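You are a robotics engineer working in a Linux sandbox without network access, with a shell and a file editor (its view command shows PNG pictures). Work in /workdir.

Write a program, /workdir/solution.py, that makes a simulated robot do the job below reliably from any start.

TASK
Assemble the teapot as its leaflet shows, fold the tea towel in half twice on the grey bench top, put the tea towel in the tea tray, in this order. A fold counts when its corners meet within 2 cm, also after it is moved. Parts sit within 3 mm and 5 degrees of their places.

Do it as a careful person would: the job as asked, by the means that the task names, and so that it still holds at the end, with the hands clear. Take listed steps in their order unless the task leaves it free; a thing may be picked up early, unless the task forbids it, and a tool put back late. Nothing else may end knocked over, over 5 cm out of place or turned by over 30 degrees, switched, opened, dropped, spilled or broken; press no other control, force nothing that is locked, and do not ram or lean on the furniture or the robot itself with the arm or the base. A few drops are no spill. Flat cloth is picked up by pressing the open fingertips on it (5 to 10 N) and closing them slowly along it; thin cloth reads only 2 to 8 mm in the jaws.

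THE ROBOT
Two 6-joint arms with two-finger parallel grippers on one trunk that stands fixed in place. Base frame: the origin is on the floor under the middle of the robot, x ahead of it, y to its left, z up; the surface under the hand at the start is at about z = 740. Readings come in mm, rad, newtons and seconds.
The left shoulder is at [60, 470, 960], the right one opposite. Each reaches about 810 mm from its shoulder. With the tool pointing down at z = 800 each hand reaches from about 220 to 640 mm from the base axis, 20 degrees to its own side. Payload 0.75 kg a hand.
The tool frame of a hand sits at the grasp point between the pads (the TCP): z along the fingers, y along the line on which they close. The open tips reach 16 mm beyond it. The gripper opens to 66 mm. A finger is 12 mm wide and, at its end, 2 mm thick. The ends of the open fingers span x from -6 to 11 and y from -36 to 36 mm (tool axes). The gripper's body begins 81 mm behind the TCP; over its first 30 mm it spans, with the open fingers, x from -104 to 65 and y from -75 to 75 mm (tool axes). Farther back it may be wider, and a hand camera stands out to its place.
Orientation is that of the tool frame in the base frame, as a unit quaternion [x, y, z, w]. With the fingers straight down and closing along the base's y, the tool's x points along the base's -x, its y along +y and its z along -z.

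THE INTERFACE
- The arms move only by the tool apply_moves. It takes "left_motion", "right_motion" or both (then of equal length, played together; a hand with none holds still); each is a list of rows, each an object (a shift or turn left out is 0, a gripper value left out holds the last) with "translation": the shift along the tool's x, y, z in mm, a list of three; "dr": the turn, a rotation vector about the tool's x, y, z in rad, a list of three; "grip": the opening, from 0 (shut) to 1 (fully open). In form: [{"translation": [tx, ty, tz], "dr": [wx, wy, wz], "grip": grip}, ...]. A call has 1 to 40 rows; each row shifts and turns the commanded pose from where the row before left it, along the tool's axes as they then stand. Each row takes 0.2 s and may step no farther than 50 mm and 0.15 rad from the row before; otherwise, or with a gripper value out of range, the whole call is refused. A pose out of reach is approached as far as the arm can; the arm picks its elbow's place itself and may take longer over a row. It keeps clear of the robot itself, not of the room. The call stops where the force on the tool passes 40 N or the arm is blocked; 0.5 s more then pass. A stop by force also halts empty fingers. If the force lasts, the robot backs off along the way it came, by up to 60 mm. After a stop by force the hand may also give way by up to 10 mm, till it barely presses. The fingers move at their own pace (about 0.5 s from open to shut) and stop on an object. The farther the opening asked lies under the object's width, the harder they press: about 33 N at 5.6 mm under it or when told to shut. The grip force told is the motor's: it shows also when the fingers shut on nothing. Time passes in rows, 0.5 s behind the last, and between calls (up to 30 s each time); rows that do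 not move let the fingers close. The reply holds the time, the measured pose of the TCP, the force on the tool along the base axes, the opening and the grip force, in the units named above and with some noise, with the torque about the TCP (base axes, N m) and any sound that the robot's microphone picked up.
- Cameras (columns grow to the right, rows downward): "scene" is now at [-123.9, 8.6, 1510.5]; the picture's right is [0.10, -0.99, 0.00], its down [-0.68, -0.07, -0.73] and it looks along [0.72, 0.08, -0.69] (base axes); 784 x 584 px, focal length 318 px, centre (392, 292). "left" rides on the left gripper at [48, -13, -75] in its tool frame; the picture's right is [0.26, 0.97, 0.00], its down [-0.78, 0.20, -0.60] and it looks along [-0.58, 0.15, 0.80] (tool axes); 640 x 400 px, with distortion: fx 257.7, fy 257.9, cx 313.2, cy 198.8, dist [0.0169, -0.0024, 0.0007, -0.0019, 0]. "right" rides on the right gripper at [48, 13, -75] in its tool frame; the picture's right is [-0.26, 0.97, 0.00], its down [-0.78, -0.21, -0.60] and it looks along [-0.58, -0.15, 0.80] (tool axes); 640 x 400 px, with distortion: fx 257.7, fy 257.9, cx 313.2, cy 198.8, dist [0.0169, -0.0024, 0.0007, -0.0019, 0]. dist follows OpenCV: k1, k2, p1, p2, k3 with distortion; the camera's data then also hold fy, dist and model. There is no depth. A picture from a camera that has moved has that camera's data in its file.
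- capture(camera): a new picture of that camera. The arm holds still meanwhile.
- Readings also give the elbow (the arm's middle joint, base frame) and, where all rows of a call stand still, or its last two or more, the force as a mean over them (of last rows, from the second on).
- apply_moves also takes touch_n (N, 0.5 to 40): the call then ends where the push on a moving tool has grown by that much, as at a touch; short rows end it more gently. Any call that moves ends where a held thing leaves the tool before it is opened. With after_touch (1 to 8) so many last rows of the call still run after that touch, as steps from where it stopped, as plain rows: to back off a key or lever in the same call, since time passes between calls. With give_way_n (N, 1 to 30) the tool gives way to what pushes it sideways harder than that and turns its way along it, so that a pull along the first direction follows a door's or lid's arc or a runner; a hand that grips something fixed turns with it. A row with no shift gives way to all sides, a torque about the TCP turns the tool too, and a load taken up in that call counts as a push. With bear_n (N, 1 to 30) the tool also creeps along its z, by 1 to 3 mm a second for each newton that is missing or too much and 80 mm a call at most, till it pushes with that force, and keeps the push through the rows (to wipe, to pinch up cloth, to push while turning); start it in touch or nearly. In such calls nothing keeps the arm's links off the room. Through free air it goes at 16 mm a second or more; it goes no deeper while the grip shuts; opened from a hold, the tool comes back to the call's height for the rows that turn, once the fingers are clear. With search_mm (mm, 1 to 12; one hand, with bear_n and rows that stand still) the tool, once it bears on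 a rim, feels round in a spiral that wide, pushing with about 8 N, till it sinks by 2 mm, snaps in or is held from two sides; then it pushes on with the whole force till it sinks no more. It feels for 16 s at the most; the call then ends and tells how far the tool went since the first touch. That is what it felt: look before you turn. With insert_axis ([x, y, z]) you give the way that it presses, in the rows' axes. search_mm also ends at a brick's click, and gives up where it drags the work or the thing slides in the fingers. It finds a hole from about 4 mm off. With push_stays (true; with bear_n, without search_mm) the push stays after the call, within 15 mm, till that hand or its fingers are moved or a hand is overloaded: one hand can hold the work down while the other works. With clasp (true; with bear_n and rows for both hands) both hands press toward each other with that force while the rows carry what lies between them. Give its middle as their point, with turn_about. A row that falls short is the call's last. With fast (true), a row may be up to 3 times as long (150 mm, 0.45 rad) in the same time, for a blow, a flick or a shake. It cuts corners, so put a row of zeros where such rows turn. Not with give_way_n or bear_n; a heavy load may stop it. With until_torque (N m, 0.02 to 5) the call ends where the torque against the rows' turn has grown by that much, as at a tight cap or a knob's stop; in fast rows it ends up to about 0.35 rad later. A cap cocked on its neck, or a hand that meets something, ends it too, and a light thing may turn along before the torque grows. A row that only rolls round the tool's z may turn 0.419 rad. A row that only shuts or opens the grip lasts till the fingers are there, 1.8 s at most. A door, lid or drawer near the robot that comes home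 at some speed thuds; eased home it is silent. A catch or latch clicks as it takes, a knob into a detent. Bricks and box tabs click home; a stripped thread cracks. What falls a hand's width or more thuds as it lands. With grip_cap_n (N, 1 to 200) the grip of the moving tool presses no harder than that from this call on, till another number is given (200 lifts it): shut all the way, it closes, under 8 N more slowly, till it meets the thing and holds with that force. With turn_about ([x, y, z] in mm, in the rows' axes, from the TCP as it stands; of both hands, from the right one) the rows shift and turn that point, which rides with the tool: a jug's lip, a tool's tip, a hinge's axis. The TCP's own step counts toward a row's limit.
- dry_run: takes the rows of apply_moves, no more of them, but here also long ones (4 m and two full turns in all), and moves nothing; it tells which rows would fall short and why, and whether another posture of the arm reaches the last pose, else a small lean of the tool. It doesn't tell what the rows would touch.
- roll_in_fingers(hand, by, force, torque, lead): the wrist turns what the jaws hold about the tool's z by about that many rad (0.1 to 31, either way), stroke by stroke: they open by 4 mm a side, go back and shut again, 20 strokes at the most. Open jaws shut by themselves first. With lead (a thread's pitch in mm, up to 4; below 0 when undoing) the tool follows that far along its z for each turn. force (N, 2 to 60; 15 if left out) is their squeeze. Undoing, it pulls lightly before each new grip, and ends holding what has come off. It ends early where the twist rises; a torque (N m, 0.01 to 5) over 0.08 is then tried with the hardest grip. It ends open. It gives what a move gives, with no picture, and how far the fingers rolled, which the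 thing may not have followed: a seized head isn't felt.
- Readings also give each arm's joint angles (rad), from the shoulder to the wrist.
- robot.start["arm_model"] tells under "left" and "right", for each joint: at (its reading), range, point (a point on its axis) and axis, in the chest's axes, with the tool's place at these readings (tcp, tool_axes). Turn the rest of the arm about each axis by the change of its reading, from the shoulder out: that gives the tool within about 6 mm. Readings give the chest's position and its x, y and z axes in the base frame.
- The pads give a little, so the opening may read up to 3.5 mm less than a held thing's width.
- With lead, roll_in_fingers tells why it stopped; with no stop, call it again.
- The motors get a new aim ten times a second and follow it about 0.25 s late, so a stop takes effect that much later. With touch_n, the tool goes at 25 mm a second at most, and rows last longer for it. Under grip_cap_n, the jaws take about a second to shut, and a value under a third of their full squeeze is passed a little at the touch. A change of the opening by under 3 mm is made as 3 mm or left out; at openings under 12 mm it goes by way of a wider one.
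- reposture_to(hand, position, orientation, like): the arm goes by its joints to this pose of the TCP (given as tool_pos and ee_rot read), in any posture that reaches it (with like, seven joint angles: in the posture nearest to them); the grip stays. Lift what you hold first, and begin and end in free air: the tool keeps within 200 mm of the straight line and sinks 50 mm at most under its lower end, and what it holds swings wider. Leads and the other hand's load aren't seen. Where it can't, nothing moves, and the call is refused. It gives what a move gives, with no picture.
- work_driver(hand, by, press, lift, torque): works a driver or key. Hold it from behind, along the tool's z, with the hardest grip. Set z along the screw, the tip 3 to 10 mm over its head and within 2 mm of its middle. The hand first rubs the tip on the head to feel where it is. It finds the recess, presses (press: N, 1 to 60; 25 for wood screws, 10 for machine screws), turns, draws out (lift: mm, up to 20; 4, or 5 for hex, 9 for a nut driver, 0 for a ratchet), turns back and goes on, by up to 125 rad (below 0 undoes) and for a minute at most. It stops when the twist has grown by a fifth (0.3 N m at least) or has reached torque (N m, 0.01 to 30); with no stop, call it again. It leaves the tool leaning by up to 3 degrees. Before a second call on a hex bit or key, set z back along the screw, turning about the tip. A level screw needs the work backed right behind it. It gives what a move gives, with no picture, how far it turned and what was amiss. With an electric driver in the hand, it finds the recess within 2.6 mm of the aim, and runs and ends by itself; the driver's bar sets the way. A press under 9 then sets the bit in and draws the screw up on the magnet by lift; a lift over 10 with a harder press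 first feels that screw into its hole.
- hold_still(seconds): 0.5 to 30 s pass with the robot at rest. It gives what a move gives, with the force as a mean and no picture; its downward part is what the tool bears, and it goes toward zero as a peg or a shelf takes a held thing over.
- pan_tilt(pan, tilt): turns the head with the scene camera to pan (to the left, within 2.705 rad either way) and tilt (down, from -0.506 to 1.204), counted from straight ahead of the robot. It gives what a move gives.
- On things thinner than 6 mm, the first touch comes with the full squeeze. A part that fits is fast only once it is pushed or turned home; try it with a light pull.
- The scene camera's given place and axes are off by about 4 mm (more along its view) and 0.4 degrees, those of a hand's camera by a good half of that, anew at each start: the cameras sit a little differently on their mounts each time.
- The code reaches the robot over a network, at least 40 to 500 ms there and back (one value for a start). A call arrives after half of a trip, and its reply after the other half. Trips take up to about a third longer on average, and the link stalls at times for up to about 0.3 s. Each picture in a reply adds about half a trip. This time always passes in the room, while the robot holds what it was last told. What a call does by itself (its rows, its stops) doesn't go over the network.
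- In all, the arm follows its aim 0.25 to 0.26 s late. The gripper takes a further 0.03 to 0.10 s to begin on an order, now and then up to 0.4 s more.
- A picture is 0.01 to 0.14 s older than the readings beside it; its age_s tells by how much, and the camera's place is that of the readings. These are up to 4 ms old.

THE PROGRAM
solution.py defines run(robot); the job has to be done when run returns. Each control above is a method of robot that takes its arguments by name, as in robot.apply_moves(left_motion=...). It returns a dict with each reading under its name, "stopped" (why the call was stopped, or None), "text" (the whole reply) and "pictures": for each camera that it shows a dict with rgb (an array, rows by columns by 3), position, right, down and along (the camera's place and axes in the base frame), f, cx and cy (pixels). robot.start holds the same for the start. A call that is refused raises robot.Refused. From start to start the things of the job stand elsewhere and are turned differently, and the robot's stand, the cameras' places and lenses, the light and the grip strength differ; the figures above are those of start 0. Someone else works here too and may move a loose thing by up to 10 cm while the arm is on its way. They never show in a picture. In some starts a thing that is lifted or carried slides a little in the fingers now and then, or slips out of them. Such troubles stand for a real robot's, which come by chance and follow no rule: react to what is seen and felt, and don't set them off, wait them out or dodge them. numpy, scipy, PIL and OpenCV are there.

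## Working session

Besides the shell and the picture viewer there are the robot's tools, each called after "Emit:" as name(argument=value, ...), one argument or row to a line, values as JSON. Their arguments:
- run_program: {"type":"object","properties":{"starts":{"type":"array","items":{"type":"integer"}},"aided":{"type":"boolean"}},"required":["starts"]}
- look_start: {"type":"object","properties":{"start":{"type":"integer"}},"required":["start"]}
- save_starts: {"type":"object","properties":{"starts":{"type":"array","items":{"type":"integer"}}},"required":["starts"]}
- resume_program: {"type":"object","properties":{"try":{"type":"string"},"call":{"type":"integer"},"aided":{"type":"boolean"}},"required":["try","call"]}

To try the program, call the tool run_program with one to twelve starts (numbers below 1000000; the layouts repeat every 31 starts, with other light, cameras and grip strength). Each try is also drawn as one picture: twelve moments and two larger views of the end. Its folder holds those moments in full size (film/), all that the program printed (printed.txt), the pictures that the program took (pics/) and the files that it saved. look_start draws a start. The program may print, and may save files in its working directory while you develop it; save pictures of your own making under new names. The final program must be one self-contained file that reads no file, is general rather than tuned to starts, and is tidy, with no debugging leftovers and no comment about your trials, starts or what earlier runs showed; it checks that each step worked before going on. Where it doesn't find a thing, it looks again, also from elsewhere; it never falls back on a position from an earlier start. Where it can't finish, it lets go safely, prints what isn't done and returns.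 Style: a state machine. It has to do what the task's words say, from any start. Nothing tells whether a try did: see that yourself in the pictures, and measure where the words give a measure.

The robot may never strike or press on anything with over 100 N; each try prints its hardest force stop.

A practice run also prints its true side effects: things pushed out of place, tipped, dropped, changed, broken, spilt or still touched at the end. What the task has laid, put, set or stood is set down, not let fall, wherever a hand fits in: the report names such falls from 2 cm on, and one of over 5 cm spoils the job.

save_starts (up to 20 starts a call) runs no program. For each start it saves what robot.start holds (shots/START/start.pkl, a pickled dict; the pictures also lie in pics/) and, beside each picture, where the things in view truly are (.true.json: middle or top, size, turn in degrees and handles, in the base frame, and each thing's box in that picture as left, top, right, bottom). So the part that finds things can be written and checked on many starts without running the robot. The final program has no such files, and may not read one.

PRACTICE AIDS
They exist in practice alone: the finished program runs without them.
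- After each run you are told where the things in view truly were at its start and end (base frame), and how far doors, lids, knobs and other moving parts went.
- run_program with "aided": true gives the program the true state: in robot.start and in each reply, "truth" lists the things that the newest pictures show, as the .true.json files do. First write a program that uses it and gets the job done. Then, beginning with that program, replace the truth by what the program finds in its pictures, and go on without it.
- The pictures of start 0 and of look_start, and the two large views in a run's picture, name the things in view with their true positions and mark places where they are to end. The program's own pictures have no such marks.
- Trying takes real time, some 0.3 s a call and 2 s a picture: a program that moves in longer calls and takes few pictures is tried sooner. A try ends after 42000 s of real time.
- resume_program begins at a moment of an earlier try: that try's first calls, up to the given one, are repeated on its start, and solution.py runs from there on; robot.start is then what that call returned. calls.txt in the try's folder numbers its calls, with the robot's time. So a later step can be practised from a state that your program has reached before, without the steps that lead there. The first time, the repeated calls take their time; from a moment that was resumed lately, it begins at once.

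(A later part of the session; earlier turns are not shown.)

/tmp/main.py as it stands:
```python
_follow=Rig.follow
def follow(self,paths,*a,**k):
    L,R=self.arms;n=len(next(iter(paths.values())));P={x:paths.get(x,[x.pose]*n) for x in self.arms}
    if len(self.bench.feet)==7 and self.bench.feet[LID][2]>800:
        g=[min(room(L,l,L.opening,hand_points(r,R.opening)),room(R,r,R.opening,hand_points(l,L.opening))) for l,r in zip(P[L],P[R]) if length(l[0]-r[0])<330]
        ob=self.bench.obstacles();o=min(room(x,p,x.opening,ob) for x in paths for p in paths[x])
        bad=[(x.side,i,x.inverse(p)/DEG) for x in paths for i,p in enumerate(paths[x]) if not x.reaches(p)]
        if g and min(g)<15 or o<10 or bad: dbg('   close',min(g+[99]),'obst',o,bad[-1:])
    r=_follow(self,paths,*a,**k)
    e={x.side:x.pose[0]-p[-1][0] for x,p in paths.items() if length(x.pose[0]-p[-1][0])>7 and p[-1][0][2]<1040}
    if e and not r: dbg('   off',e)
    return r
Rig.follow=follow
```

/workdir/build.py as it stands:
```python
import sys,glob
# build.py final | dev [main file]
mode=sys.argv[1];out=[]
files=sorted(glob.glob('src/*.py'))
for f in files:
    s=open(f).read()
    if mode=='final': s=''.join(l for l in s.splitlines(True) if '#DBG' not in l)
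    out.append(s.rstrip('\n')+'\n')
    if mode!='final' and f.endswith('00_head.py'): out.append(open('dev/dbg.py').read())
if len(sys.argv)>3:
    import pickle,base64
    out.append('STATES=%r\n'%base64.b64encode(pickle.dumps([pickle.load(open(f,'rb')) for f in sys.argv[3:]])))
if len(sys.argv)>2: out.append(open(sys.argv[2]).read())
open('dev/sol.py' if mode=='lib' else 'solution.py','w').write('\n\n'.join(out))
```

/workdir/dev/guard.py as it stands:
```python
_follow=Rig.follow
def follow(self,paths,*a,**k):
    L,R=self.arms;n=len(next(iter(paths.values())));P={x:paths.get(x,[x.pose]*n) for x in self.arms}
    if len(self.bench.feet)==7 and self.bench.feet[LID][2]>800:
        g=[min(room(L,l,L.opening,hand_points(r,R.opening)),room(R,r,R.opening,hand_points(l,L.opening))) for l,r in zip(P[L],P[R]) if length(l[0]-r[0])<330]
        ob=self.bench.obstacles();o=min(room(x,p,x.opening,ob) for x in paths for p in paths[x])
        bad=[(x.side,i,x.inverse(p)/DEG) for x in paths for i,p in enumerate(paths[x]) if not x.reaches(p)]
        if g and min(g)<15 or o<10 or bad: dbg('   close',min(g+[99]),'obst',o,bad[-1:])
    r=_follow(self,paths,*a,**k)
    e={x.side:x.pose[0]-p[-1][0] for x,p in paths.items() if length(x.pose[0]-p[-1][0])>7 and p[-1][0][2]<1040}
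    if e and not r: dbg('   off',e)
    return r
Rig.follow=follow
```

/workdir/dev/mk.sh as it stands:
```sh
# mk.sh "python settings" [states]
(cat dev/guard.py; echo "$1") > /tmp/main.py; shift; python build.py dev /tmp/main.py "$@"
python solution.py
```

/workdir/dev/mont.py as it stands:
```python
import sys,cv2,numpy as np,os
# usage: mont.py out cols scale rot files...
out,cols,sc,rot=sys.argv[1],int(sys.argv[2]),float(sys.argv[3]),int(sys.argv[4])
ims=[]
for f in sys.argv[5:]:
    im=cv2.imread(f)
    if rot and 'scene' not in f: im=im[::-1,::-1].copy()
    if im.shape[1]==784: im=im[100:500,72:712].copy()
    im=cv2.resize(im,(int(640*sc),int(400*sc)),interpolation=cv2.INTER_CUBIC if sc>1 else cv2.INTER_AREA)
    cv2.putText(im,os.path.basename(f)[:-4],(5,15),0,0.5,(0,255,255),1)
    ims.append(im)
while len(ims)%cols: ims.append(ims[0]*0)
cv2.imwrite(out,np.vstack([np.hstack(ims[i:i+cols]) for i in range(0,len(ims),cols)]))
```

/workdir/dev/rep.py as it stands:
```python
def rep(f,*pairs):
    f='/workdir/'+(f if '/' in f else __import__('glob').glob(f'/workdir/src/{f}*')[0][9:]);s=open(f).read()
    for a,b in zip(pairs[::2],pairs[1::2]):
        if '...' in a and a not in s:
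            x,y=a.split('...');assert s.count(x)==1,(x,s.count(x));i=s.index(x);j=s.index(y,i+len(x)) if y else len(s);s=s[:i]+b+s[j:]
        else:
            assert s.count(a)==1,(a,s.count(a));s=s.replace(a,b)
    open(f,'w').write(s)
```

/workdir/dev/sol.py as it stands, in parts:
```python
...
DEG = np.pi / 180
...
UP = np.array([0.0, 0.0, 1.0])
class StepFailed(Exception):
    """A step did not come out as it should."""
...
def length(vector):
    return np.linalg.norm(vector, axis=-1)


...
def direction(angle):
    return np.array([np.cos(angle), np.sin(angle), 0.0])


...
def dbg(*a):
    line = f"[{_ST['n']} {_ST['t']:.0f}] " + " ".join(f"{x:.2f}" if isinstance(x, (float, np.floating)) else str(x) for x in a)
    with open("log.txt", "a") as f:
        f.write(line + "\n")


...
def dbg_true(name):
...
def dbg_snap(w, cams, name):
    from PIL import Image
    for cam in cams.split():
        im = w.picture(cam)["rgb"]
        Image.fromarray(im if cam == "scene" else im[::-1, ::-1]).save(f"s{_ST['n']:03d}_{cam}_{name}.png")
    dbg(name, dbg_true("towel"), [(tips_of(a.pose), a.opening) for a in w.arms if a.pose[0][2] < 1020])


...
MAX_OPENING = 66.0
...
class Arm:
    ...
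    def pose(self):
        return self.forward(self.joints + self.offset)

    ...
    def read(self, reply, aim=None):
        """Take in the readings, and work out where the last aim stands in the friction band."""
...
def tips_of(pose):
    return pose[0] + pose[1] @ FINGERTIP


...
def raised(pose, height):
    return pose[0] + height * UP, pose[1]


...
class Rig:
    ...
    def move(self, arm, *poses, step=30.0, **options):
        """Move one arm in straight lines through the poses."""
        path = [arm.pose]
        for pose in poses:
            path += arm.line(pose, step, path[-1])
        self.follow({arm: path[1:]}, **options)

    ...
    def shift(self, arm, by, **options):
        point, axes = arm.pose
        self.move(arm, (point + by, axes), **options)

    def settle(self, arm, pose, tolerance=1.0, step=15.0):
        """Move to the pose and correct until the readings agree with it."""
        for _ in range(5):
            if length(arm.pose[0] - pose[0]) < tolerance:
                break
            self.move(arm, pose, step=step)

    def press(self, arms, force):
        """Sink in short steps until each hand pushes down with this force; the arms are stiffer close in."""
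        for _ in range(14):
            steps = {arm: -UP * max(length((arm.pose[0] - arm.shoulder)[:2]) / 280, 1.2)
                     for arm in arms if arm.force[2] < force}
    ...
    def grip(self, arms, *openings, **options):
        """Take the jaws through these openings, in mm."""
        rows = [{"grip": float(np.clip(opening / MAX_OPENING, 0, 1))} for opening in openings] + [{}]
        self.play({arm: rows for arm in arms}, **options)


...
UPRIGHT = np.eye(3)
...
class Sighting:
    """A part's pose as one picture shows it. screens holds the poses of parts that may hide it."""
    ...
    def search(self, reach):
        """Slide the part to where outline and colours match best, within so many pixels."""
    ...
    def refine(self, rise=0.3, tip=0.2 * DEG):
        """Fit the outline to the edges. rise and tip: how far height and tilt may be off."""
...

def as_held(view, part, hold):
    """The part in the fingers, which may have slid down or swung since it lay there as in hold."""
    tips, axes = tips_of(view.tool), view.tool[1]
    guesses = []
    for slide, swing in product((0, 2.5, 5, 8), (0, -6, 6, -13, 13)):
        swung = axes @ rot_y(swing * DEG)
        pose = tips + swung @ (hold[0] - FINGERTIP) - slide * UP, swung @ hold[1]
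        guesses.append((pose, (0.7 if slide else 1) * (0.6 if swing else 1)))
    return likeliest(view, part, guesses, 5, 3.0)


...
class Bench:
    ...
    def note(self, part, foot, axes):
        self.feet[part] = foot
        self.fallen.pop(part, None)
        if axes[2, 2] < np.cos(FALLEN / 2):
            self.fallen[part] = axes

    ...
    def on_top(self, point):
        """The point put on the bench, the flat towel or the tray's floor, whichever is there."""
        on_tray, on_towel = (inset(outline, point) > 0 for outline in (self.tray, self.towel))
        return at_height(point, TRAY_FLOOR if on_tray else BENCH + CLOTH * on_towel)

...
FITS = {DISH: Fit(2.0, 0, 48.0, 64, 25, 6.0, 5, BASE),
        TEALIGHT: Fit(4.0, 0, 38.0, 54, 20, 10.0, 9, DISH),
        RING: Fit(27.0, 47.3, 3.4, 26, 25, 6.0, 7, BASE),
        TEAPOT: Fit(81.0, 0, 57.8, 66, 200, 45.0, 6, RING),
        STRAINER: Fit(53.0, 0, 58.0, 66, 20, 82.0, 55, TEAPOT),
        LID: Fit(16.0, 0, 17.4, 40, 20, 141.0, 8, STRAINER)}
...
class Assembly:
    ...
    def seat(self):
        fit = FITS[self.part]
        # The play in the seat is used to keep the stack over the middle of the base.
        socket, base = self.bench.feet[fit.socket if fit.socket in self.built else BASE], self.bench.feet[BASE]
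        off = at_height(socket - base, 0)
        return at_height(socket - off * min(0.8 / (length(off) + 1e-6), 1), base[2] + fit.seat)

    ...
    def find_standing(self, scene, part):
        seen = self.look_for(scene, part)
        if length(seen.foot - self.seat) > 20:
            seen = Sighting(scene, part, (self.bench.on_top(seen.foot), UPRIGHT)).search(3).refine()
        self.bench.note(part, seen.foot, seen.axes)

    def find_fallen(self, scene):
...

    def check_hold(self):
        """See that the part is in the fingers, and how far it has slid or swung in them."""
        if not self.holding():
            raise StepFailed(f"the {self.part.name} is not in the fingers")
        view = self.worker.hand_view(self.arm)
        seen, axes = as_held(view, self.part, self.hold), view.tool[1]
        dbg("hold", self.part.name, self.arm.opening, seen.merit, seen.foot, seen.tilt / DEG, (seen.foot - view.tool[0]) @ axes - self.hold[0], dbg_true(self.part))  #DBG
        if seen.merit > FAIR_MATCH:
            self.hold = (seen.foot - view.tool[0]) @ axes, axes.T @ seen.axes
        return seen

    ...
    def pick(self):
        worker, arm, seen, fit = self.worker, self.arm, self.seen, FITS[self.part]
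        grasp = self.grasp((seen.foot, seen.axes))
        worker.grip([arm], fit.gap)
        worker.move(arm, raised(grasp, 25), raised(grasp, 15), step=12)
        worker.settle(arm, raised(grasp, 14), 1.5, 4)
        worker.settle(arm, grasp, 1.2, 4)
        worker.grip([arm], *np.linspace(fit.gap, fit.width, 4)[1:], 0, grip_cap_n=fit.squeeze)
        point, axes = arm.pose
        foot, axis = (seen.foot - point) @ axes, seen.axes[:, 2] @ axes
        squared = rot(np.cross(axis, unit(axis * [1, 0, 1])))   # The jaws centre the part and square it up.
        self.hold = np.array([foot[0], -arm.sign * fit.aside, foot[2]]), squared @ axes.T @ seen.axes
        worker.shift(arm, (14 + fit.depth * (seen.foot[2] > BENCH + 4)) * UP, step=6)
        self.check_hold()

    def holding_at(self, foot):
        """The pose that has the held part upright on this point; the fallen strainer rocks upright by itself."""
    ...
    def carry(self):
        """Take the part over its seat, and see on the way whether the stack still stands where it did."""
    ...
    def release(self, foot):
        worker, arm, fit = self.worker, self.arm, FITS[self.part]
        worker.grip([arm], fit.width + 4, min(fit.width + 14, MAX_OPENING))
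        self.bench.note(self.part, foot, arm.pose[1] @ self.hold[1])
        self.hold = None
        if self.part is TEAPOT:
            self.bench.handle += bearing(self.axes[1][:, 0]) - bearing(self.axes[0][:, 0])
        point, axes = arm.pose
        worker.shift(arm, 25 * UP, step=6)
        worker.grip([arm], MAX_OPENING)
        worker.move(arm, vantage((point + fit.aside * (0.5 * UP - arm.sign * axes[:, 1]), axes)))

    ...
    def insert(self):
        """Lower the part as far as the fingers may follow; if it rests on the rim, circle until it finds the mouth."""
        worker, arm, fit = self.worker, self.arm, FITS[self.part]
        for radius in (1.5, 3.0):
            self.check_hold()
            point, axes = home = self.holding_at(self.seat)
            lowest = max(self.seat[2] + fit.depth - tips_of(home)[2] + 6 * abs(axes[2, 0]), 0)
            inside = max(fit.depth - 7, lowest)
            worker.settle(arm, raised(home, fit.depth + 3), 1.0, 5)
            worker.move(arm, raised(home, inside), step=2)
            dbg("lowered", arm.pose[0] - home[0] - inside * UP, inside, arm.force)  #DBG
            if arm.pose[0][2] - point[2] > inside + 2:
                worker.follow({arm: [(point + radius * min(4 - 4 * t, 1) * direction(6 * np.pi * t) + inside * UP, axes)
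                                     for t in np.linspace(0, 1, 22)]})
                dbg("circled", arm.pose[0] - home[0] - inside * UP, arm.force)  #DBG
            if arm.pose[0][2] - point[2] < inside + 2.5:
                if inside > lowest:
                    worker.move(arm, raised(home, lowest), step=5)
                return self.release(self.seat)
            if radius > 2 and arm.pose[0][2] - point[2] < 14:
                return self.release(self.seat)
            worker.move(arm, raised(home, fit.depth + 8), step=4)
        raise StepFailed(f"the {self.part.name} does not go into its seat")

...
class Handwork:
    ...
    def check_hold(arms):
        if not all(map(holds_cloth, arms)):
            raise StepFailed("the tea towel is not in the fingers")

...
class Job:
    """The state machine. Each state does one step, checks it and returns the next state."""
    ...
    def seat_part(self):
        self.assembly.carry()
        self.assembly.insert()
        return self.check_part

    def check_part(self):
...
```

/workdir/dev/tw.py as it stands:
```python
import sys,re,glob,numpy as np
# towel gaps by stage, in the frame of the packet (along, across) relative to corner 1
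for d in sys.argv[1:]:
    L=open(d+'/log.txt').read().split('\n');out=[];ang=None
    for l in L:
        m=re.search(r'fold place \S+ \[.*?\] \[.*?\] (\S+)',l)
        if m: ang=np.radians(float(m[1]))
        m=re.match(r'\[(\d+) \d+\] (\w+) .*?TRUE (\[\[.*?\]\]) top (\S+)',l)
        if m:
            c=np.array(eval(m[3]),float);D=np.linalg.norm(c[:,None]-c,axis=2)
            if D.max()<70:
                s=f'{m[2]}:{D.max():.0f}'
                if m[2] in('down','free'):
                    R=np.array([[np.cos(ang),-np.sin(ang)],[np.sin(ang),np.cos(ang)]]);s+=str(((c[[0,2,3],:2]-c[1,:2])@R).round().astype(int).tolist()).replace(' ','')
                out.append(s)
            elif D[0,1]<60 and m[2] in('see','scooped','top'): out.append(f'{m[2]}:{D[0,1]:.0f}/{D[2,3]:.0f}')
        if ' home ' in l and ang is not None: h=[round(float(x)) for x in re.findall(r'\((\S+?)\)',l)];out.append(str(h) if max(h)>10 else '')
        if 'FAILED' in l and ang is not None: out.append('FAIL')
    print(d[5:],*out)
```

View /tmp/m.png

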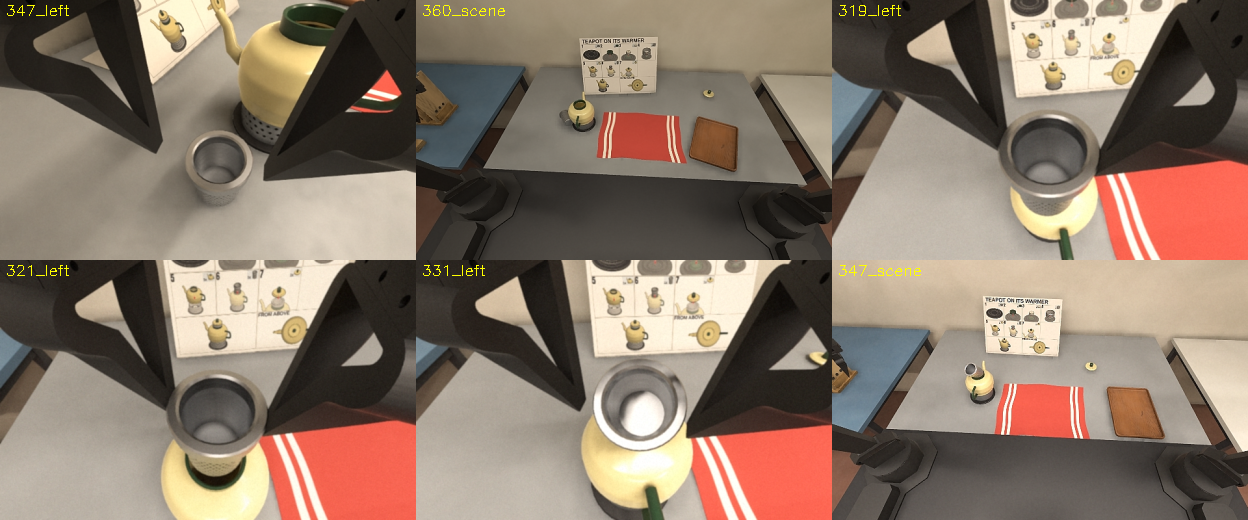

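```bash
cd /workdir && cat > dev/x3.py <<'E'
def exp(self):
    w=self.worker
    dbg_snap(w,"scene left","now")
    dbg(dbg_true('strainer'),dbg_true('teapot'),w.left.force,w.left.joints/DEG, w.robot.start['text'])
    raise KeyboardInterrupt
Job.exp=exp;BEGIN='exp'
E
sh dev/mk.sh "$(cat dev/x3.py)" runs/068_start236/state300.pkl
```

```text
(no output)
```

Emit:
resume_program(
  try="068_start236",
  call=307,
  aided=true,
)

```text
start 236: the program ran to its end; ended at 612 s after 2 calls; force stops 0; side effects: tt strainer is still touched; picture: runs/069_start236/film.png
truly, at the start (base frame, mm): teapot warmer base middle [499.0, 242.0, 746.0], turned -80.0 degrees; candle dish middle [614.0, -101.0, 746.0], turned -106.0 degrees; tealight middle [628.0, -295.0, 748.0], turned -111.0 degrees; warmer ring middle [637.0, 284.0, 762.0], turned 87.0 degrees; enamel teapot middle [319.0, 336.0, 786.0], turned -93.0 degrees; tea strainer middle [518.0, 369.0, 773.0], turned 123.0 degrees; teapot lid middle [753.0, -448.0, 756.0], turned 83.0 degrees; tea towel middle [435.0, -49.0, 741.0], its own corners [[286.0, -254.0, 742.0], [568.0, -256.0, 741.0], [577.0, 147.0, 741.0], [295.0, 149.0, 744.0]], 100% lying open; grey bench top top [600.0, -50.0, 740.0], turned -90.0 degrees; tray top [410.0, -398.0, 746.0], turned -109.0 degrees; tea tray middle [410.0, -398.0, 749.0], turned -109.0 degrees; notched panel middle [510.0, 975.0, 865.0], turned -90.0 degrees; bulb holder middle [310.0, 990.0, 752.0], turned -90.0 degrees; notched panel middle [510.0, 1025.0, 865.0], turned -90.0 degrees; clear panel middle [510.0, 1075.0, 865.0], turned 0.0 degrees
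truly, at the end (base frame, mm): teapot warmer base middle [499.0, 242.0, 746.0], turned -80.0 degrees; warmer ring middle [499.0, 241.0, 768.0], turned 36.0 degrees; enamel teapot middle [499.0, 242.0, 831.0], turned -179.0 degrees; tea strainer middle [525.0, 371.0, 778.0], turned 123.0 degrees; teapot lid middle [753.0, -448.0, 756.0], turned 83.0 degrees; tea towel middle [438.0, -48.0, 741.0], its own corners [[291.0, -252.0, 742.0], [571.0, -255.0, 741.0], [579.0, 148.0, 741.0], [299.0, 149.0, 744.0]], 100% lying open; grey bench top top [600.0, -50.0, 740.0], turned -90.0 degrees; tray top [410.0, -398.0, 746.0], turned -109.0 degrees; teapot leaflet middle [827.0, 79.0, 873.0], turned -84.0 degrees; tea tray middle [410.0, -398.0, 749.0], turned -109.0 degrees
```

```bash
cd /workdir && cat runs/069_start236/log.txt | cut -c1-250 | head -30; python dev/mont.py /tmp/m.png 2 0.9 0 runs/069_start236/s*.png
```

```text
[0 611] STATE exp
[2 611] now TRUE [[291, -252, 742], [571, -255, 741], [579, 148, 741], [299, 149, 744]] top 744.0 sides [403 280 401 280] open 1.0 d01 280 d23 280 d03 401 d12 403 d02 493 d13 487 {} [(array([526.3, 373.1, 802.8]), 65.9)]
[2 611] TRUE [525.0, 371.0, 778.0] z [737.0, 819.0] tilt 14 yaw 123.0 TRUE [499.0, 242.0, 831.0] z [785.0, 877.0] tilt 0 yaw -179.0 [ 2.2  3.3 13.8] [-12.   44.4  77.9  -0.4  55.2  62.3] t: 610.7
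left_tool_pos: [525.7, 369.9, 819.1]
left_ee_rot: [0.603, 0.798, 0.007, 0.021]
left_ft_force: [2.2, 3.3, 13.8]
left_mean force: [1.85, 2.52, 13.2]
left_moment: [0.22, -0.44, -0.01]
left_gripper_width: 65.9
left_grip_force: 1.4
left_joint angles: [0.209, 0.579, 0.0, 1.555, 0.005, 0.965, -1.089]
left_elbow: [269.0, 426.0, 1178.9]
right_tool_pos: [223.0, -657.3, 1060.6]
right_ee_rot: [0.387, 0.922, -0.015, -0.006]
right_ft_force: [-0.1, 1.8, -1.6]
right_mean force: [-1.16, 1.64, -1.45]
right_moment: [0.06, -0.01, -0.02]
right_gripper_width: 65.9
right_grip_force: 0.1
right_joint angles: [-0.829, -0.365, 0.0, 1.939, -0.031, 1.567, -0.035]
right_elbow: [24.9, -431.9, 1261.0]
left joints allow a turn about the tool's z of: [1.92, -4.014]
chest position: [-0.2, -0.2, 960.0]
chest axes: [[1.0, 0.0, 0.0002], [0.0, 1.0, 0.0001], [-0.0002, -0.0001, 1.0]]
head pan, tilt: [0.051, 0.88]
```

View /tmp/m.png

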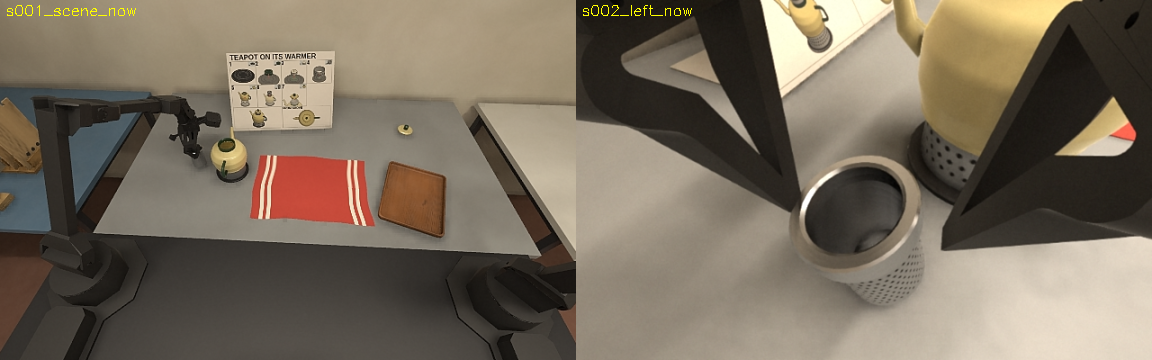

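```bash
cd /workdir && cat > dev/ev.py <<'E'
import sys,re,os,numpy as np
# events in the assembly
n=0;cnt={}
for d in sys.argv[1:]:
    if not os.path.exists(d+'/log.txt'): continue
    st=part='';L=open(d+'/log.txt').read().split('\n');lk=''
    for l in L:
        if 'STATE' in l: st=l.split()[-1]
        if 'likeliest' in l: lk=l.split('likeliest')[1]
        m=re.search(r'\] plan (\D+?) (left|right)',l)
        if m: part=m[1].split()[-1]
        if ' off ' in l and st=='pick_part': print(d[5:],part,l[:80])
        m=re.search(r'\] hold (\D+?) (\S+) (\S+) \[.*?\] (\S+) \[(.*?)\] TRUE.*tilt (\d+)',l)
        if m:
            ch=np.array(m[5].split(),float)
            if float(m[4])>2.5 or int(m[6])>2 or np.linalg.norm(ch)>3: print(d[5:],l.split()[0],st,part,'merit',m[3],'tilt',m[4],'true',m[6],ch,lk[:22],max(eval(lk)) if lk else '')
        for k in('lowered','circled'):
            if f'] {k} ' in l: cnt[part,k]=cnt.get((part,k),0)+1
print(sorted(cnt.items()))
E
python dev/ev.py runs/05[5-9]* runs/06*
```

```text
055_start31 dish [75 185]    off {'right': array([ 5.3, -4.8,  0.5])}
055_start33 [285 hand_over lid merit 0.79 tilt 0.13 true 0 [2.7 0.1 4.3]  [5, 5, 2, 4, 2, 11, 4 49
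055_start39 [170 pick_part tealight merit 0.76 tilt 0.18 true 0 [-3.1 -0.3  0.6]  [29, 7, 5, 5, 2, 3, 1 29
055_start39 [239 seat_part teapot merit 0.75 tilt 0.48 true 0 [ 0.2 -0.2  4.6]  [7, 6, 4, 2, 6, 18, 4 32
055_start40 [222 seat_part ring merit 0.33 tilt 0.28 true 1 [-1.   0.2  5. ]  [8, 3, 4, 4, 3, 10, 2 13
055_start41 [167 pick_part dish merit 0.49 tilt 2.46 true 7 [1.3 1.  0. ]  [17, 8, 9, 7, 8, 9, 7 17
055_start41 [169 seat_part dish merit 0.49 tilt 0.44 true 8 [-0.   0.1  0. ]  [22, 10, 15, 12, 9, 9 22
055_start41 [171 seat_part dish merit 0.47 tilt 0.08 true 8 [ 0.1 -0.3 -0. ]  [21, 9, 13, 11, 8, 10 21
055_start41 [236 pick_part ring merit 0.30 tilt 0.37 true 1 [ 0.9 -1.4  2.6]  [8, 4, 3, 5, 3, 9, 3, 9
055_start41 [290 pick_part strainer merit 0.40 tilt 0.44 true 0 [-0.2  0.1  8. ]  [10, 9, 3, 5, 3, 9, 3 10
055_start45 [112 hand_over dish merit 0.60 tilt 6.22 true 5 [ 0.7 -0.2 -0.3]  [8, 2, 22, 3, 4, 9, 3 22
055_start45 tealight [155 335]    off {'right': array([3.7, 1.2, 5.9])}
055_start45 lid [285 587]    off {'right': array([-2.9, -2.2, -6.2])}
057_start43 [262 pick_part lid merit 0.75 tilt 5.76 true 0 [ 1.6 -0.  -1.2]  [21, 7, 25, 7, 12, 7, 25
057_start43 [264 hand_over lid merit 0.71 tilt 0.40 true 6 [ 0.1  0.  -0.4]  [41, 13, 13, 7, 5, 13 41
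057_start46 [187 seat_part tealight merit 0.89 tilt 0.34 true 0 [-0.3 -0.1  4.9]  [20, 12, 7, 8, 9, 30, 45
057_start47 dish [126 294]    off {'left': array([-1.5,  4.2, -5.4])}
057_start47 ring [205 457]    off {'left': array([-1.6, -5.4, -5. ])}
057_start47 [215 pick_part ring merit 0.27 tilt 0.47 true 1 [ 1.3 -1.3  2.5]  [6, 3, 4, 5, 3, 7, 3, 7
057_start48 [308 seat_part strainer merit 0.50 tilt 0.40 true 3 [-0.8  0.1 -0.2]  [15, 10, 7, 7, 5, 10, 15
057_start48 [316 look_for_parts strainer merit 0.41 tilt 0.28 true 3 [ 1.5 -0.4  4.8]  [5, 2, 6, 3, 4, 5, 2, 9
057_start48 strainer [326 618]    off {'left': array([-5.7, -4.2, -0.6])}
057_start50 [107 hand_over dish merit 0.69 tilt 0.82 true 3 [-0.5 -0.2  3. ]  [18, 3, 17, 5, 6, 19, 19
057_start51 [161 hand_over tealight merit 0.60 tilt 0.11 true 1 [ 0.5 -0.2  8.1]  [4, 5, 2, 6, 2, 7, 3, 24
057_start51 lid [296 574]    off {'right': array([ 6.6, -4.4,  2.6])}
057_start51 lid [299 579]    off {'right': array([-3.7, -3. , -8.1])}
057_start51 lid [307 596]    off {'right': array([-2.6, -1.5, -7.3])}
057_start54 dish [115 286]    off {'left': array([-4.3,  3.4,  4.7])}
057_start60 [307 hand_over lid merit 0.82 tilt 0.21 true 1 [3.2 0.2 4.6]  [5, 3, 1, 3, 3, 6, 5, 38
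058_start62 dish [112 241]    off {'left': array([-2.8,  3.1, -5.9])}
058_start62 [147 look_for_parts dish merit 0.58 tilt 0.87 true 5 [-0.8  0.4 -0. ]  [23, 13, 10, 11, 6, 9 23
058_start62 dish [157 318]    off {'left': array([-3.2, -3.7, -6.5])}
058_start67 [165 pick_part tealight merit 0.76 tilt 0.23 true 0 [-3.  -0.2  0.7]  [30, 6, 5, 7, 3, 3, 1 30
058_start68 [352 hand_over lid merit 0.77 tilt 0.02 true 0 [3.5 0.1 4.1]  [4, 2, 1, 3, 2, 4, 5, 43
058_start69 tealight [142 306]    off {'right': array([ 7.2, -3.6,  3.5])}
058_start69 [204 pick_part ring merit 0.21 tilt 5.06 true 1 [-2.7  0.8 -0.2]  [6, 6, 3, 3, 2, 4, 4, 6
058_start69 [208 seat_part ring merit 0.53 tilt 0.53 true 1 [-3.5  0.9 -0.1]  [11, 5, 4, 3, 3, 5, 5 11
058_start74 dish [105 286]    off {'left': array([-1.8,  2.6, -9.7])}
058_start76 dish [119 247]    off {'right': array([-2.2, -1.2, -6.9])}
058_start76 [225 seat_part ring merit 0.34 tilt 0.31 true 1 [-2.4  0.8  2.3]  [8, 3, 4, 2, 3, 8, 2, 8
058_start77 [177 pick_part dish merit 0.54 tilt 5.63 true 10 [-0.2  0.  -0. ]  [26, 10, 19, 5, 9, 14 26
058_start77 [179 seat_part dish merit 0.56 tilt 0.30 true 4 [-0.1  0.   0.1]  [27, 11, 24, 4, 11, 1 27
058_start77 [181 seat_part dish merit 0.54 tilt 0.38 true 4 [-0.1  0.1  0.1]  [25, 11, 21, 5, 10, 1 25
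058_start77 [256 seat_part ring merit 0.27 tilt 6.07 true 0 [-2.4  0.9 -0.1]  [6, 6, 4, 3, 4, 5, 3, 6
058_start77 [258 seat_part ring merit 0.26 tilt 0.52 true 5 [-0.1  0.3 -0.1]  [12, 3, 5, 5, 4, 6, 3 12
058_start77 [305 pick_part strainer merit 0.45 tilt 0.12 true 0 [0.1 0.1 8. ]  [7, 7, 4, 6, 3, 6, 3, 13
058_start82 [248 pick_part strainer merit 0.29 tilt 0.50 true 0 [0.9 0.4 5. ]  [6, 4, 5, 5, 3, 6, 2, 8
058_start90 [207 pick_part ring merit 0.37 tilt 0.71 true 1 [-2.6  1.7  0.1]  [8, 4, 2, 3, 3, 6, 3, 8
059_start100 dish [129 276]    off {'left': array([-1.8,  6.5, -2.1])}
059_start100 [215 pick_part ring merit 0.22 tilt 5.45 true 0 [-1.7  1.4 -0.1]  [4, 5, 4, 4, 2, 5, 4, 5
059_start100 [217 seat_part ring merit 0.39 tilt 0.34 true 0 [-3.   1.7 -0.1]  [9, 6, 5, 3, 5, 7, 4, 9
059_start102 dish [112 256]    off {'right': array([0.8, 9.1, 3.1])}
059_start102 ring [258 569]    off {'left': array([-1.9,  0.1, -6.8])}
059_start102 [316 seat_part strainer merit 0.59 tilt 0.43 true 1 [0.2 0.4 7.9]  [7, 4, 5, 6, 3, 4, 5, 14
059_start103 dish [112 222]    off {'right': array([ 2.5, -3.7,  6.5])}
059_start104 [173 seat_part dish merit 0.72 tilt 0.27 true 1 [ 0.4 -0.2  8.2]  [17, 9, 13, 7, 9, 13, 30
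059_start93 lid [238 487]    off {'left': array([-8.6, -2.2, -2.2])}
059_start94 dish [106 227]    off {'right': array([ 0.9, -4.2, -7.5])}
059_start94 dish [126 272]    off {'left': array([-4.8, -3.2,  5. ])}
059_start94 [170 hand_over tealight merit 0.76 tilt 0.62 true 3 [ 1.1 -0.2  5.2]  [9, 4, 3, 4, 3, 16, 3 27
059_start94 [238 seat_part teapot merit 0.68 tilt 0.51 true 0 [ 0.1 -0.   4.8]  [5, 5, 4, 4, 7, 11, 3 28
059_start95 tealight [125 280]    off {'right': array([ 5.2, -2.7,  6.9])}
059_start95 [179 pick_part ring merit 0.11 tilt 0.27 true 5 [-0.4 -0.2  0. ]  [6, 3, 4, 4, 4, 3, 2, 6
059_start95 [181 seat_part ring merit 0.18 tilt 13.32 true 5 [ 5.9  0.8 -0.7]  [4, 4, 4, 4, 4, 4, 3, 4
059_start95 [183 seat_part ring merit 0.21 tilt 0.07 true 5 [1.4 1.3 2.4]  [4, 4, 4, 5, 5, 5, 2, 5
059_start95 lid [245 512]    off {'right': array([ 5.3, -1.6,  5.3])}
059_start96 [208 seat_part ring merit 0.37 tilt 0.35 true 1 [0.5 0.2 5.1]  [8, 6, 5, 4, 3, 6, 4, 9
059_start96 [210 seat_part ring merit 0.59 tilt 0.64 true 1 [-0.1  0.2  5. ]  [17, 7, 6, 5, 3, 16,  21
059_start97 lid [266 608]    off {'right': array([ 3.5, -4.2,  6.5])}
059_start97 lid [269 612]    off {'right': array([-5.1, -0.5, -5.1])}
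059_start98 dish [138 268]    off {'right': array([-0.5,  0.5, -7.4])}
059_start98 [287 pick_part strainer merit 0.44 tilt 0.03 true 0 [ 0.7 -0.1  8. ]  [11, 7, 7, 6, 3, 5, 4 12
060_start105 [249 look_for_parts strainer merit 0.01 tilt 0.20 true 86 [ 1.7  1.5 -0. ]  [3, 2, 2, 2, 2, 2, 1, 3
060_start106 [248 look_for_parts strainer merit 0.00 tilt 0.67 true 85 [ 0.5 -1.4  0. ]  [3, 2, 2, 2, 2, 2, 2, 3
060_start107 [266 look_for_parts strainer merit 0.01 tilt 0.59 true 86 [ 1.5  1.2 -0.3]  [3, 1, 2, 1, 2, 2, 1, 3
060_start108 [147 pick_part dish merit 0.58 tilt 1.96 true 6 [-0.1  0.3 -0.1]  [24, 13, 13, 10, 9, 1 24
060_start108 [149 seat_part dish merit 0.61 tilt 0.39 true 5 [-0.2  0.1  0.1]  [25, 12, 12, 13, 8, 1 25
060_start108 [151 seat_part dish merit 0.50 tilt 0.16 true 5 [-0.1  0.1  0.1]  [21, 11, 11, 11, 7, 1 21
060_start108 [298 look_for_parts strainer merit 0.01 tilt 0.40 true 85 [ 0.3 -0.2  0. ]  [4, 2, 2, 2, 2, 2, 2, 4
060_start109 [244 seat_part teapot merit 0.72 tilt 0.33 true 0 [ 0.4 -0.1  5.3]  [5, 3, 4, 4, 5, 7, 3, 32
060_start109 [273 look_for_parts strainer merit 0.01 tilt 0.24 true 85 [ 0.5  0.7 -0. ]  [4, 2, 1, 2, 1, 2, 1, 4
060_start110 [113 hand_over dish merit 0.62 tilt 5.67 true 4 [1.9 0.  1.9]  [9, 3, 2, 1, 3, 9, 1, 13
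060_start110 [264 look_for_parts strainer merit 0.02 tilt 0.65 true 86 [0.3 1.2 8.1]  [2, 2, 1, 1, 1, 1, 1, 2
060_start111 tealight [150 349]    off {'right': array([-0.1, -1.1, -7.2])}
060_start111 [263 look_for_parts strainer merit 0.02 tilt 0.76 true 85 [ 0.4 -0.   0. ]  [4, 2, 2, 2, 2, 3, 1, 4
060_start112 ring [202 440]    off {'left': array([-1.3, -0.3, -7. ])}
060_start112 [257 look_for_parts strainer merit -0.00 tilt 0.61 true 86 [-1.9 -1.1  0. ]  [3, 2, 2, 2, 2, 2, 1, 3
060_start113 [296 look_for_parts strainer merit -0.00 tilt 0.74 true 85 [-1.9 -0.8  0. ]  [3, 2, 2, 2, 2, 2, 1, 3
060_start114 dish [117 245]    off {'right': array([-3.3, -0.9, -7.7])}
060_start114 tealight [162 330]    off {'left': array([ 2.8, -3.4,  6.5])}
060_start114 [194 pick_part ring merit 0.33 tilt 0.80 true 0 [-2.8  0.4  2.1]  [5, 4, 4, 2, 2, 6, 3, 6
060_start114 [254 look_for_parts strainer merit -0.00 tilt 0.37 true 85 [-0.4  1.9 -0. ]  [3, 2, 2, 2, 1, 3, 2, 3
060_start115 [271 look_for_parts strainer merit -0.00 tilt 0.46 true 86 [ 1.8 -0.2  0. ]  [3, 2, 2, 2, 1, 2, 1, 3
060_start116 [256 look_for_parts strainer merit 0.01 tilt 0.41 true 86 [-0.6 -1.9 -0. ]  [3, 2, 2, 2, 2, 2, 1, 3
061_start106 [273 look_for_parts strainer merit -0.00 tilt 0.37 true 85 [0.  0.1 8. ]  [3, 2, 2, 2, 2, 2, 2, 3
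061_start106 [293 pick_part strainer merit 0.47 tilt 84.76 true 85 [ 0.8 -0.4 -1. ]  [20, 11, 6, 2, 1, 4,  20
061_start106 [295 hand_over strainer merit 0.42 tilt 0.54 true 1 [-2.6 -0.   4.2]  [11, 8, 4, 6, 7, 12,  12
061_start107 [257 look_for_parts strainer merit 0.01 tilt 0.16 true 86 [ 1.5 -1.2 -0.1]  [3, 2, 2, 1, 2, 2, 1, 3
061_start107 [281 pick_part strainer merit 0.66 tilt 91.48 true 86 [-3.  -0.1 -5.1]  [14, 15, 5, 13, 3, 9, 15
061_start107 [283 hand_over strainer merit 0.47 tilt 6.95 true 2 [-0.5  0.4 -0.1]  [20, 11, 9, 6, 10, 18 20
061_start112 [249 look_for_parts strainer merit 0.01 tilt 0.67 true 86 [0.3 0.5 8. ]  [3, 2, 2, 2, 1, 2, 1, 3
061_start112 [269 pick_part strainer merit 0.61 tilt 85.18 true 86 [-1.7 -0.1  1.5]  [18, 7, 5, 1, 3, 2, 0 18
061_start112 [271 hand_over strainer merit 0.53 tilt 0.57 true 6 [-1.5  0.9  1.7]  [16, 15, 13, 13, 17,  17
061_start112 [323 pick_part lid merit 0.46 tilt 6.00 true 0 [-0.3 -0.2 -0.2]  [6, 6, 8, 4, 5, 4, 2, 8
061_start112 [325 hand_over lid merit 0.53 tilt 0.30 true 6 [ 1.4 -0.4  1.9]  [11, 17, 6, 7, 4, 19, 19
061_start114 [255 look_for_parts strainer merit 0.00 tilt 0.20 true 85 [-0.1 -0.3  0. ]  [4, 2, 1, 2, 2, 2, 2, 4
061_start114 strainer [286 636]    off {'left': array([23. , 38.7, 51.8])}
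061_start114 strainer [288 652]    off {'left': array([ 67.8, 104.6,  43.5])}
061_start114 strainer [290 662]    off {'left': array([ 71.4, 146. ,  30.6])}
061_start114 strainer [292 668]    off {'left': array([ 64.2, 177.2,  29.7])}
061_start114 strainer [294 670]    off {'left': array([ 64.6, 179.9,  29.8])}
061_start114 strainer [296 672]    off {'left': array([ 65. , 180.6,  30.7])}
061_start114 strainer [298 674]    off {'left': array([ 65.3, 181.8,  44.8])}
061_start114 strainer [300 676]    off {'left': array([ 66.1, 182. ,  45.8])}
061_start114 strainer [302 678]    off {'left': array([ 65.3, 183.1,  45.6])}
061_start114 strainer [304 680]    off {'left': array([ 65.5, 184. ,  46. ])}
061_start114 strainer [306 682]    off {'left': array([ 66.8, 184.5,  46.9])}
062_start112 ring [206 445]    off {'left': array([-1.7,  0.9, -9.4])}
062_start112 [209 seat_part ring merit 0.54 tilt 0.10 true 1 [-1.8  0.5  7.8]  [11, 3, 4, 3, 5, 7, 2 13
062_start117 [238 seat_part teapot merit 0.71 tilt 0.41 true 1 [ 0.5 -0.2  5.6]  [5, 5, 5, 5, 4, 5, 4, 24
062_start117 [282 pick_part strainer merit 0.52 tilt 85.05 true 85 [0.  1.  0.1]  [22, 13, 14, 8, 10, 4 22
062_start117 lid [336 758]    off {'right': array([-2.1, -0.1, -8. ])}
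062_start119 dish [104 252]    off {'left': array([-3.1, -0.7, -9. ])}
062_start119 [236 pick_part strainer merit 0.44 tilt 0.16 true 0 [0.4 0.2 7.9]  [12, 10, 6, 7, 3, 4,  13
062_start121 dish [103 244]    off {'right': array([ 0.3, -1.7, -7.1])}
062_start121 dish [125 295]    off {'left': array([-3.3,  3.5, -9.7])}
062_start121 ring [206 464]    off {'left': array([-2.4, -0.2, -8.3])}
062_start121 lid [284 620]    off {'right': array([-4.9, -1.5, -5.3])}
062_start122 [140 pick_part dish merit 0.66 tilt 2.36 true 7 [-0.1 -0.4  0. ]  [28, 13, 12, 9, 8, 14 28
062_start122 [142 seat_part dish merit 0.72 tilt 0.38 true 5 [-0.2  0.   0.2]  [31, 15, 14, 6, 7, 14 31
062_start122 [144 seat_part dish merit 0.69 tilt 0.21 true 5 [-0.1  0.1  0.1]  [28, 12, 13, 6, 6, 14 28
062_start126 dish [112 246]    off {'left': array([-2.5,  2.7, -6.9])}
064_start197 dish [111 246]    off {'right': array([-3.5, -2.8, -9.7])}
064_start197 tealight [159 339]    off {'left': array([-2.7,  1.9, -6.8])}
065_start129 [154 pick_part dish merit 0.68 tilt 3.24 true 4 [-0.5  0.  -0.1]  [34, 18, 16, 13, 9, 1 34
068_start217 tealight [158 322]    off {'right': array([ -3.8,  -1.3, -10.6])}
068_start217 [205 pick_part ring merit 0.33 tilt 0.41 true 0 [-3.  -0.6  2.5]  [4, 3, 3, 2, 2, 4, 4, 4
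068_start219 dish [100 220]    off {'left': array([-2.4,  1.8, -6.7])}
068_start220 dish [121 250]    off {'right': array([-1.9, -1.4, -7.1])}
068_start221 [140 look_for_parts dish merit 0.01 tilt 6.93 true 0 [-0.5 -0.9  0. ]  [2, 2, 2, 2, 2, 2, 1, 2
068_start233 tealight [175 341]    off {'right': array([-1. ,  0.1, -7.2])}
068_start234 [271 seat_part strainer merit 0.51 tilt 0.54 true 3 [-0.7 -0.  -0.2]  [15, 10, 7, 7, 5, 4,  15
068_start235 [202 pick_part ring merit 0.35 tilt 0.74 true 1 [3.1 1.  0.2]  [7, 3, 4, 4, 3, 4, 2, 7
068_start235 lid [294 601]    off {'left': array([ 3.6, -4.6,  4. ])}
068_start236 [113 hand_over dish merit 0.48 tilt 0.24 true 4 [0.7 0.1 2.4]  [7, 4, 10, 2, 5, 14,  14
068_start236 [154 seat_part dish merit 0.68 tilt 0.52 true 3 [-0.   0.   2.4]  [23, 10, 17, 8, 8, 25 25
068_start236 [179 pick_part dish merit 0.59 tilt 5.69 true 1 [-1.5  0.3  0.1]  [21, 17, 10, 13, 4, 1 21
068_start236 [181 seat_part dish merit 0.61 tilt 0.21 true 6 [-0.1 -0.1  0.1]  [28, 16, 11, 8, 6, 11 28
068_start236 [183 seat_part dish merit 0.62 tilt 0.50 true 6 [-0.   0.   0.1]  [30, 17, 9, 8, 7, 11, 30
068_start236 [260 seat_part ring merit 0.43 tilt 0.19 true 0 [-2.5  1.8 -0.1]  [10, 6, 5, 4, 4, 8, 5 10
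068_start236 strainer [307 611]    off {'left': array([7.6, 3.8, 9.7])}
068_start236 strainer [308 613]    off {'left': array([7.9, 3.5, 8.6])}
068_start236 strainer [309 615]    off {'left': array([-7. , -2.3, -5.8])}
068_start236 strainer [310 617]    off {'left': array([-6.7, -3.4, -6. ])}
068_start236 strainer [311 619]    off {'left': array([-3.7, -5.1, -5.7])}
068_start236 strainer [313 625]    off {'left': array([-4.6,  0.9, -9.9])}
068_start237 [158 pick_part dish merit 0.66 tilt 5.74 true 7 [-1.  -0.3  0.1]  [28, 15, 11, 11, 5, 1 28
068_start237 [160 seat_part dish merit 0.72 tilt 0.08 true 4 [-0.   0.2  0.1]  [32, 12, 14, 9, 6, 13 32
068_start237 [162 seat_part dish merit 0.67 tilt 0.33 true 4 [-0.  -0.1  0. ]  [32, 11, 12, 7, 7, 12 32
068_start237 [228 pick_part ring merit 0.33 tilt 0.79 true 1 [-2.7  1.5 -0. ]  [8, 4, 4, 3, 3, 6, 3, 8
068_start237 lid [347 745]    off {'right': array([-3. , -1.7, -8.1])}
068_start238 [181 look_for_parts tealight merit 0.02 tilt 0.66 true 0 [2.9 0.7 4.1]  [2, 2, 2, 2, 2, 1, 2, 3
068_start240 [149 pick_part dish merit 0.59 tilt 5.85 true 0 [-0.1 -0.6 -0.1]  [21, 18, 10, 13, 5, 1 21
068_start240 [151 seat_part dish merit 0.57 tilt 0.52 true 6 [-0.8  0.5  0.2]  [22, 15, 10, 11, 5, 1 22
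068_start240 [153 seat_part dish merit 0.54 tilt 0.31 true 6 [-0.2  0.2  0.2]  [22, 13, 10, 9, 5, 12 22
068_start240 [280 seat_part strainer merit 0.52 tilt 5.69 true 0 [ 5.3 -0.  -0.3]  [14, 6, 14, 4, 9, 13, 14
[(('dish', 'circled'), 10), (('dish', 'lowered'), 100), (('lid', 'circled'), 20), (('lid', 'lowered'), 69), (('ring', 'circled'), 19), (('ring', 'lowered'), 88), (('strainer', 'circled'), 21), (('strainer', 'lowered'), 75), (('tealight', 'circled'), 13), (('tealight', 'lowered'), 89), (('teapot', 'circled'), 28), (('teapot', 'lowered'), 89)]
```

```bash
cd /workdir && cat > /tmp/e.py <<'E'
import sys;sys.path.insert(0,'dev')
from rep import rep
rep('10','''            self.move(arm, pose, step=step)

    def press''','''            self.move(arm, pose, step=step)
            if arm.pose[0][2] > pose[0][2] + 4 and arm.force[2] > 7:
                self.shift(arm, 15 * UP, step=3)
                raise StepFailed(f"the {arm.side} hand has come down on something")

    def press''')
rep('30','''def as_held(view, part, hold):
    """The part in the fingers, which may have slid down or swung since it lay there as in hold."""''','''def as_held(view, part, hold, swings):
    """The part in the fingers, which may have slid down, or swung by so many degrees, since it lay as in hold."""''',
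'product((0, 2.5, 5, 8), (0, -6, 6, -13, 13))','product((0, 2.5, 5, 8), (0, *swings))')
rep('75','def check_hold(self):','def check_hold(self, swings=(-6, 6, -13, 13)):',
'as_held(view, self.part, self.hold), view','as_held(view, self.part, self.hold, swings), view',
'''        worker.move(arm, raised(grasp, 25), raised(grasp, 15), step=12)
        worker.settle(arm, raised(grasp, 14), 1.5, 4)
''','''        clear = raised(grasp, self.part.height - fit.tips + 5)
        worker.move(arm, raised(clear, 18), raised(clear, 8), step=12)
        worker.settle(arm, clear, 1.5, 4)
''',
'''        if length(seen.foot - self.seat) > 20:
            seen = Sighting(scene, part, (self.bench.on_top(seen.foot), UPRIGHT)).search(3).refine()
        self.bench.note(part, seen.foot, seen.axes)
''','''        if part is self.part and length(seen.foot - self.seat) < 20:
            self.bench.note(part, self.seat, UPRIGHT)
        else:
            seen = Sighting(scene, part, (self.bench.on_top(seen.foot), UPRIGHT)).search(3).refine()
            self.bench.note(part, seen.foot, seen.axes)
''',
'''        worker.grip([arm], fit.width + 4, min(fit.width + 14, MAX_OPENING))
''','''        with suppress(StepFailed):      # Fingers that open against the rim of the seat are already off the part.
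            worker.grip([arm], fit.width + 4, min(fit.width + 14, MAX_OPENING))
''',
'''    def insert(self):...    def check_seat''','''    def insert(self, radius):
        """Lower the part as far as the fingers may follow; if it rests on the rim, circle until it finds the mouth.

        Returns whether it went in and was let go.
        """
        worker, arm, fit = self.worker, self.arm, FITS[self.part]
        self.check_hold(swings=())      # The rim below could be taken for the foot of a part that has swung.
        point, axes = home = self.holding_at(self.seat)
        lowest = max(self.seat[2] + fit.depth + 0.5 - tips_of(home)[2] + 6 * abs(axes[2, 0]), 0)
        inside = max(fit.depth - 7, lowest)
        worker.settle(arm, raised(home, fit.depth + 3), 1.0, 5)
        worker.move(arm, raised(home, inside), step=2)
        dbg("lowered", arm.pose[0] - home[0] - inside * UP, inside, arm.force)  #DBG
        if arm.pose[0][2] - point[2] > inside + 2:
            worker.follow({arm: [(point + radius * min(4 - 4 * t, 1) * direction(6 * np.pi * t) + inside * UP, axes)
                                 for t in np.linspace(0, 1, 22)]})
            dbg("circled", arm.pose[0] - home[0] - inside * UP, arm.force)  #DBG
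        height = arm.pose[0][2] - point[2]
        entered = height < inside + 2.5 and (inside < lowest + 10 or self.check_hold((-15, 15)).tilt < 9 * DEG)
        if entered and inside > lowest:
            worker.move(arm, raised(home, lowest), step=5)
        if entered or radius > 2 and height < 14:
            self.release(self.seat)
            return True
        worker.move(arm, raised(home, fit.depth + 20), step=4)
        return False

''')
rep('90','''        self.assembly.carry()
        self.assembly.insert()
        return self.check_part
''','''        for radius in (1.5, 3.0):
            self.assembly.carry()
            if self.assembly.insert(radius):
                return self.check_part
        raise StepFailed(f"the {self.assembly.part.name} does not go into its seat")
''')
E
python /tmp/e.py; python dev/tw.py runs/068* | grep see; grep -h " even " runs/068*/log.txt | awk '{printf "%s ",$4}'; echo; grep " bite " runs/068*/log.txt | sed 's/runs.068_start//; s/.log.*bite//' | tr '\n' ' '; for d in runs/068*; do awk '/pinched/{p=1} /hanging/{exit} p&&/corner/{printf "%s ",$6}' $d/log.txt; done
```

```text
068_start217 see:8/12 see:8/12 scooped:7/8 top:7/8 down:50[[5,-2],[-12,2],[-8,3]] low:48 open:23 free:7[[5,-2],[-1,-6],[2,-5]] see:7 see:8 shut:7 pinched:7 lifted:7 towing:8 towed:6 loose:6 see:6 [22, 38, 28, 24]
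068_start218 see:8/12 see:9/13 scooped:5/9 top:6/13 down:44[[4,-3],[-16,-1],[-10,1]] low:44 open:26 free:11[[4,-3],[-5,-9],[-3,-6]] see:11 see:9 see:9 shut:14 pinched:14 lifted:18 towing:25 towed:24 loose:22 see:22 [35, 33, 10, 19] see:21 [29, 38, 28, 28]
068_start219 see:6/10 see:7/10 scooped:6/7 top:7/8 down:48[[6,0],[-14,2],[-11,2]] low:48 open:27 free:9[[6,0],[0,-6],[0,-6]] see:9 see:8 see:8 shut:8 pinched:8 lifted:8 towing:17 towed:13 loose:11 see:11 [27, 41, 7, 14] see:13 [30, 38, 28, 28]
068_start220 see:6/9 see:7/10 scooped:5/7 top:5/7 down:48[[5,-2],[-11,2],[-7,3]] low:48 open:20 free:11[[5,-2],[2,-10],[6,-7]] see:11 see:9 shut:9 pinched:9 lifted:9 towing:6 towed:10 loose:10 see:10 [-3, 0, 36, 5] see:7 [22, 35, 31, 22]
068_start233 see:7/11 see:7/12 scooped:7/7 top:7/9 down:52[[6,-3],[-17,0],[-15,-2]] low:52 open:31 free:10[[6,-3],[-3,-7],[-1,-8]] see:10 see:10 shut:16 pinched:16 lifted:16 towing:27 towed:25 loose:24 see:24 [8, 16, 39, 18] see:23 [26, 29, 37, 27]
068_start234 see:7/10 see:7/10 scooped:5/8 top:5/12 down:49[[5,-2],[-14,-4],[-9,-1]] low:49 open:34 free:12[[5,-2],[2,-11],[5,-10]] see:12 see:8 see:9 shut:8 pinched:8 lifted:9 towing:8 towed:6 loose:7 see:7 [13, 12, 31, 16]
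068_start235 see:8/12 see:7/12 scooped:8/9 top:9/10 down:42[[8,-1],[-5,-1],[-2,1]] low:42 open:26 free:13[[8,-1],[9,-8],[10,-7]] see:13 see:12 see:13 shut:13 pinched:13 lifted:12 towing:12 towed:22 loose:21 see:21 [36, 32, 19, 23]
068_start237 see:6/11 see:7/10 scooped:5/10 top:7/13 down:49[[6,-2],[-13,-1],[-8,-2]] low:47 open:26 free:10[[6,-2],[1,-9],[3,-8]] see:10 see:8 shut:9 pinched:9 lifted:8 towing:9 towed:7 loose:7 see:7 [34, 34, 16, 18]
-1.06 2.00 -0.52 1.48 -0.27 2.02 -0.47 1.07 -0.41 1.80 -1.39 1.75 -0.88 1.21 -0.32 1.36 
217 [41.4 38.4 15.6] 218 [43.1 37.6 16.7] 219 [43.4 32.2 16.2] 220 [38.7 32.8 15.8] 233 [44.6 35.6 15.8] 234 [41.  35.1 16.1] 235 [36.8 36.5 15.9] 237 [40.5 37.8 16.9] 0.96 0.89 0.93 0.58 0.95 0.90 0.93 0.65 0.95 0.95 0.91 0.68 0.94 0.86 0.89 0.84 0.94 0.89 0.91 0.75 0.94 0.89 0.91 0.73 0.96 0.92 0.93 0.68 0.96 0.95 0.92 0.66 
```

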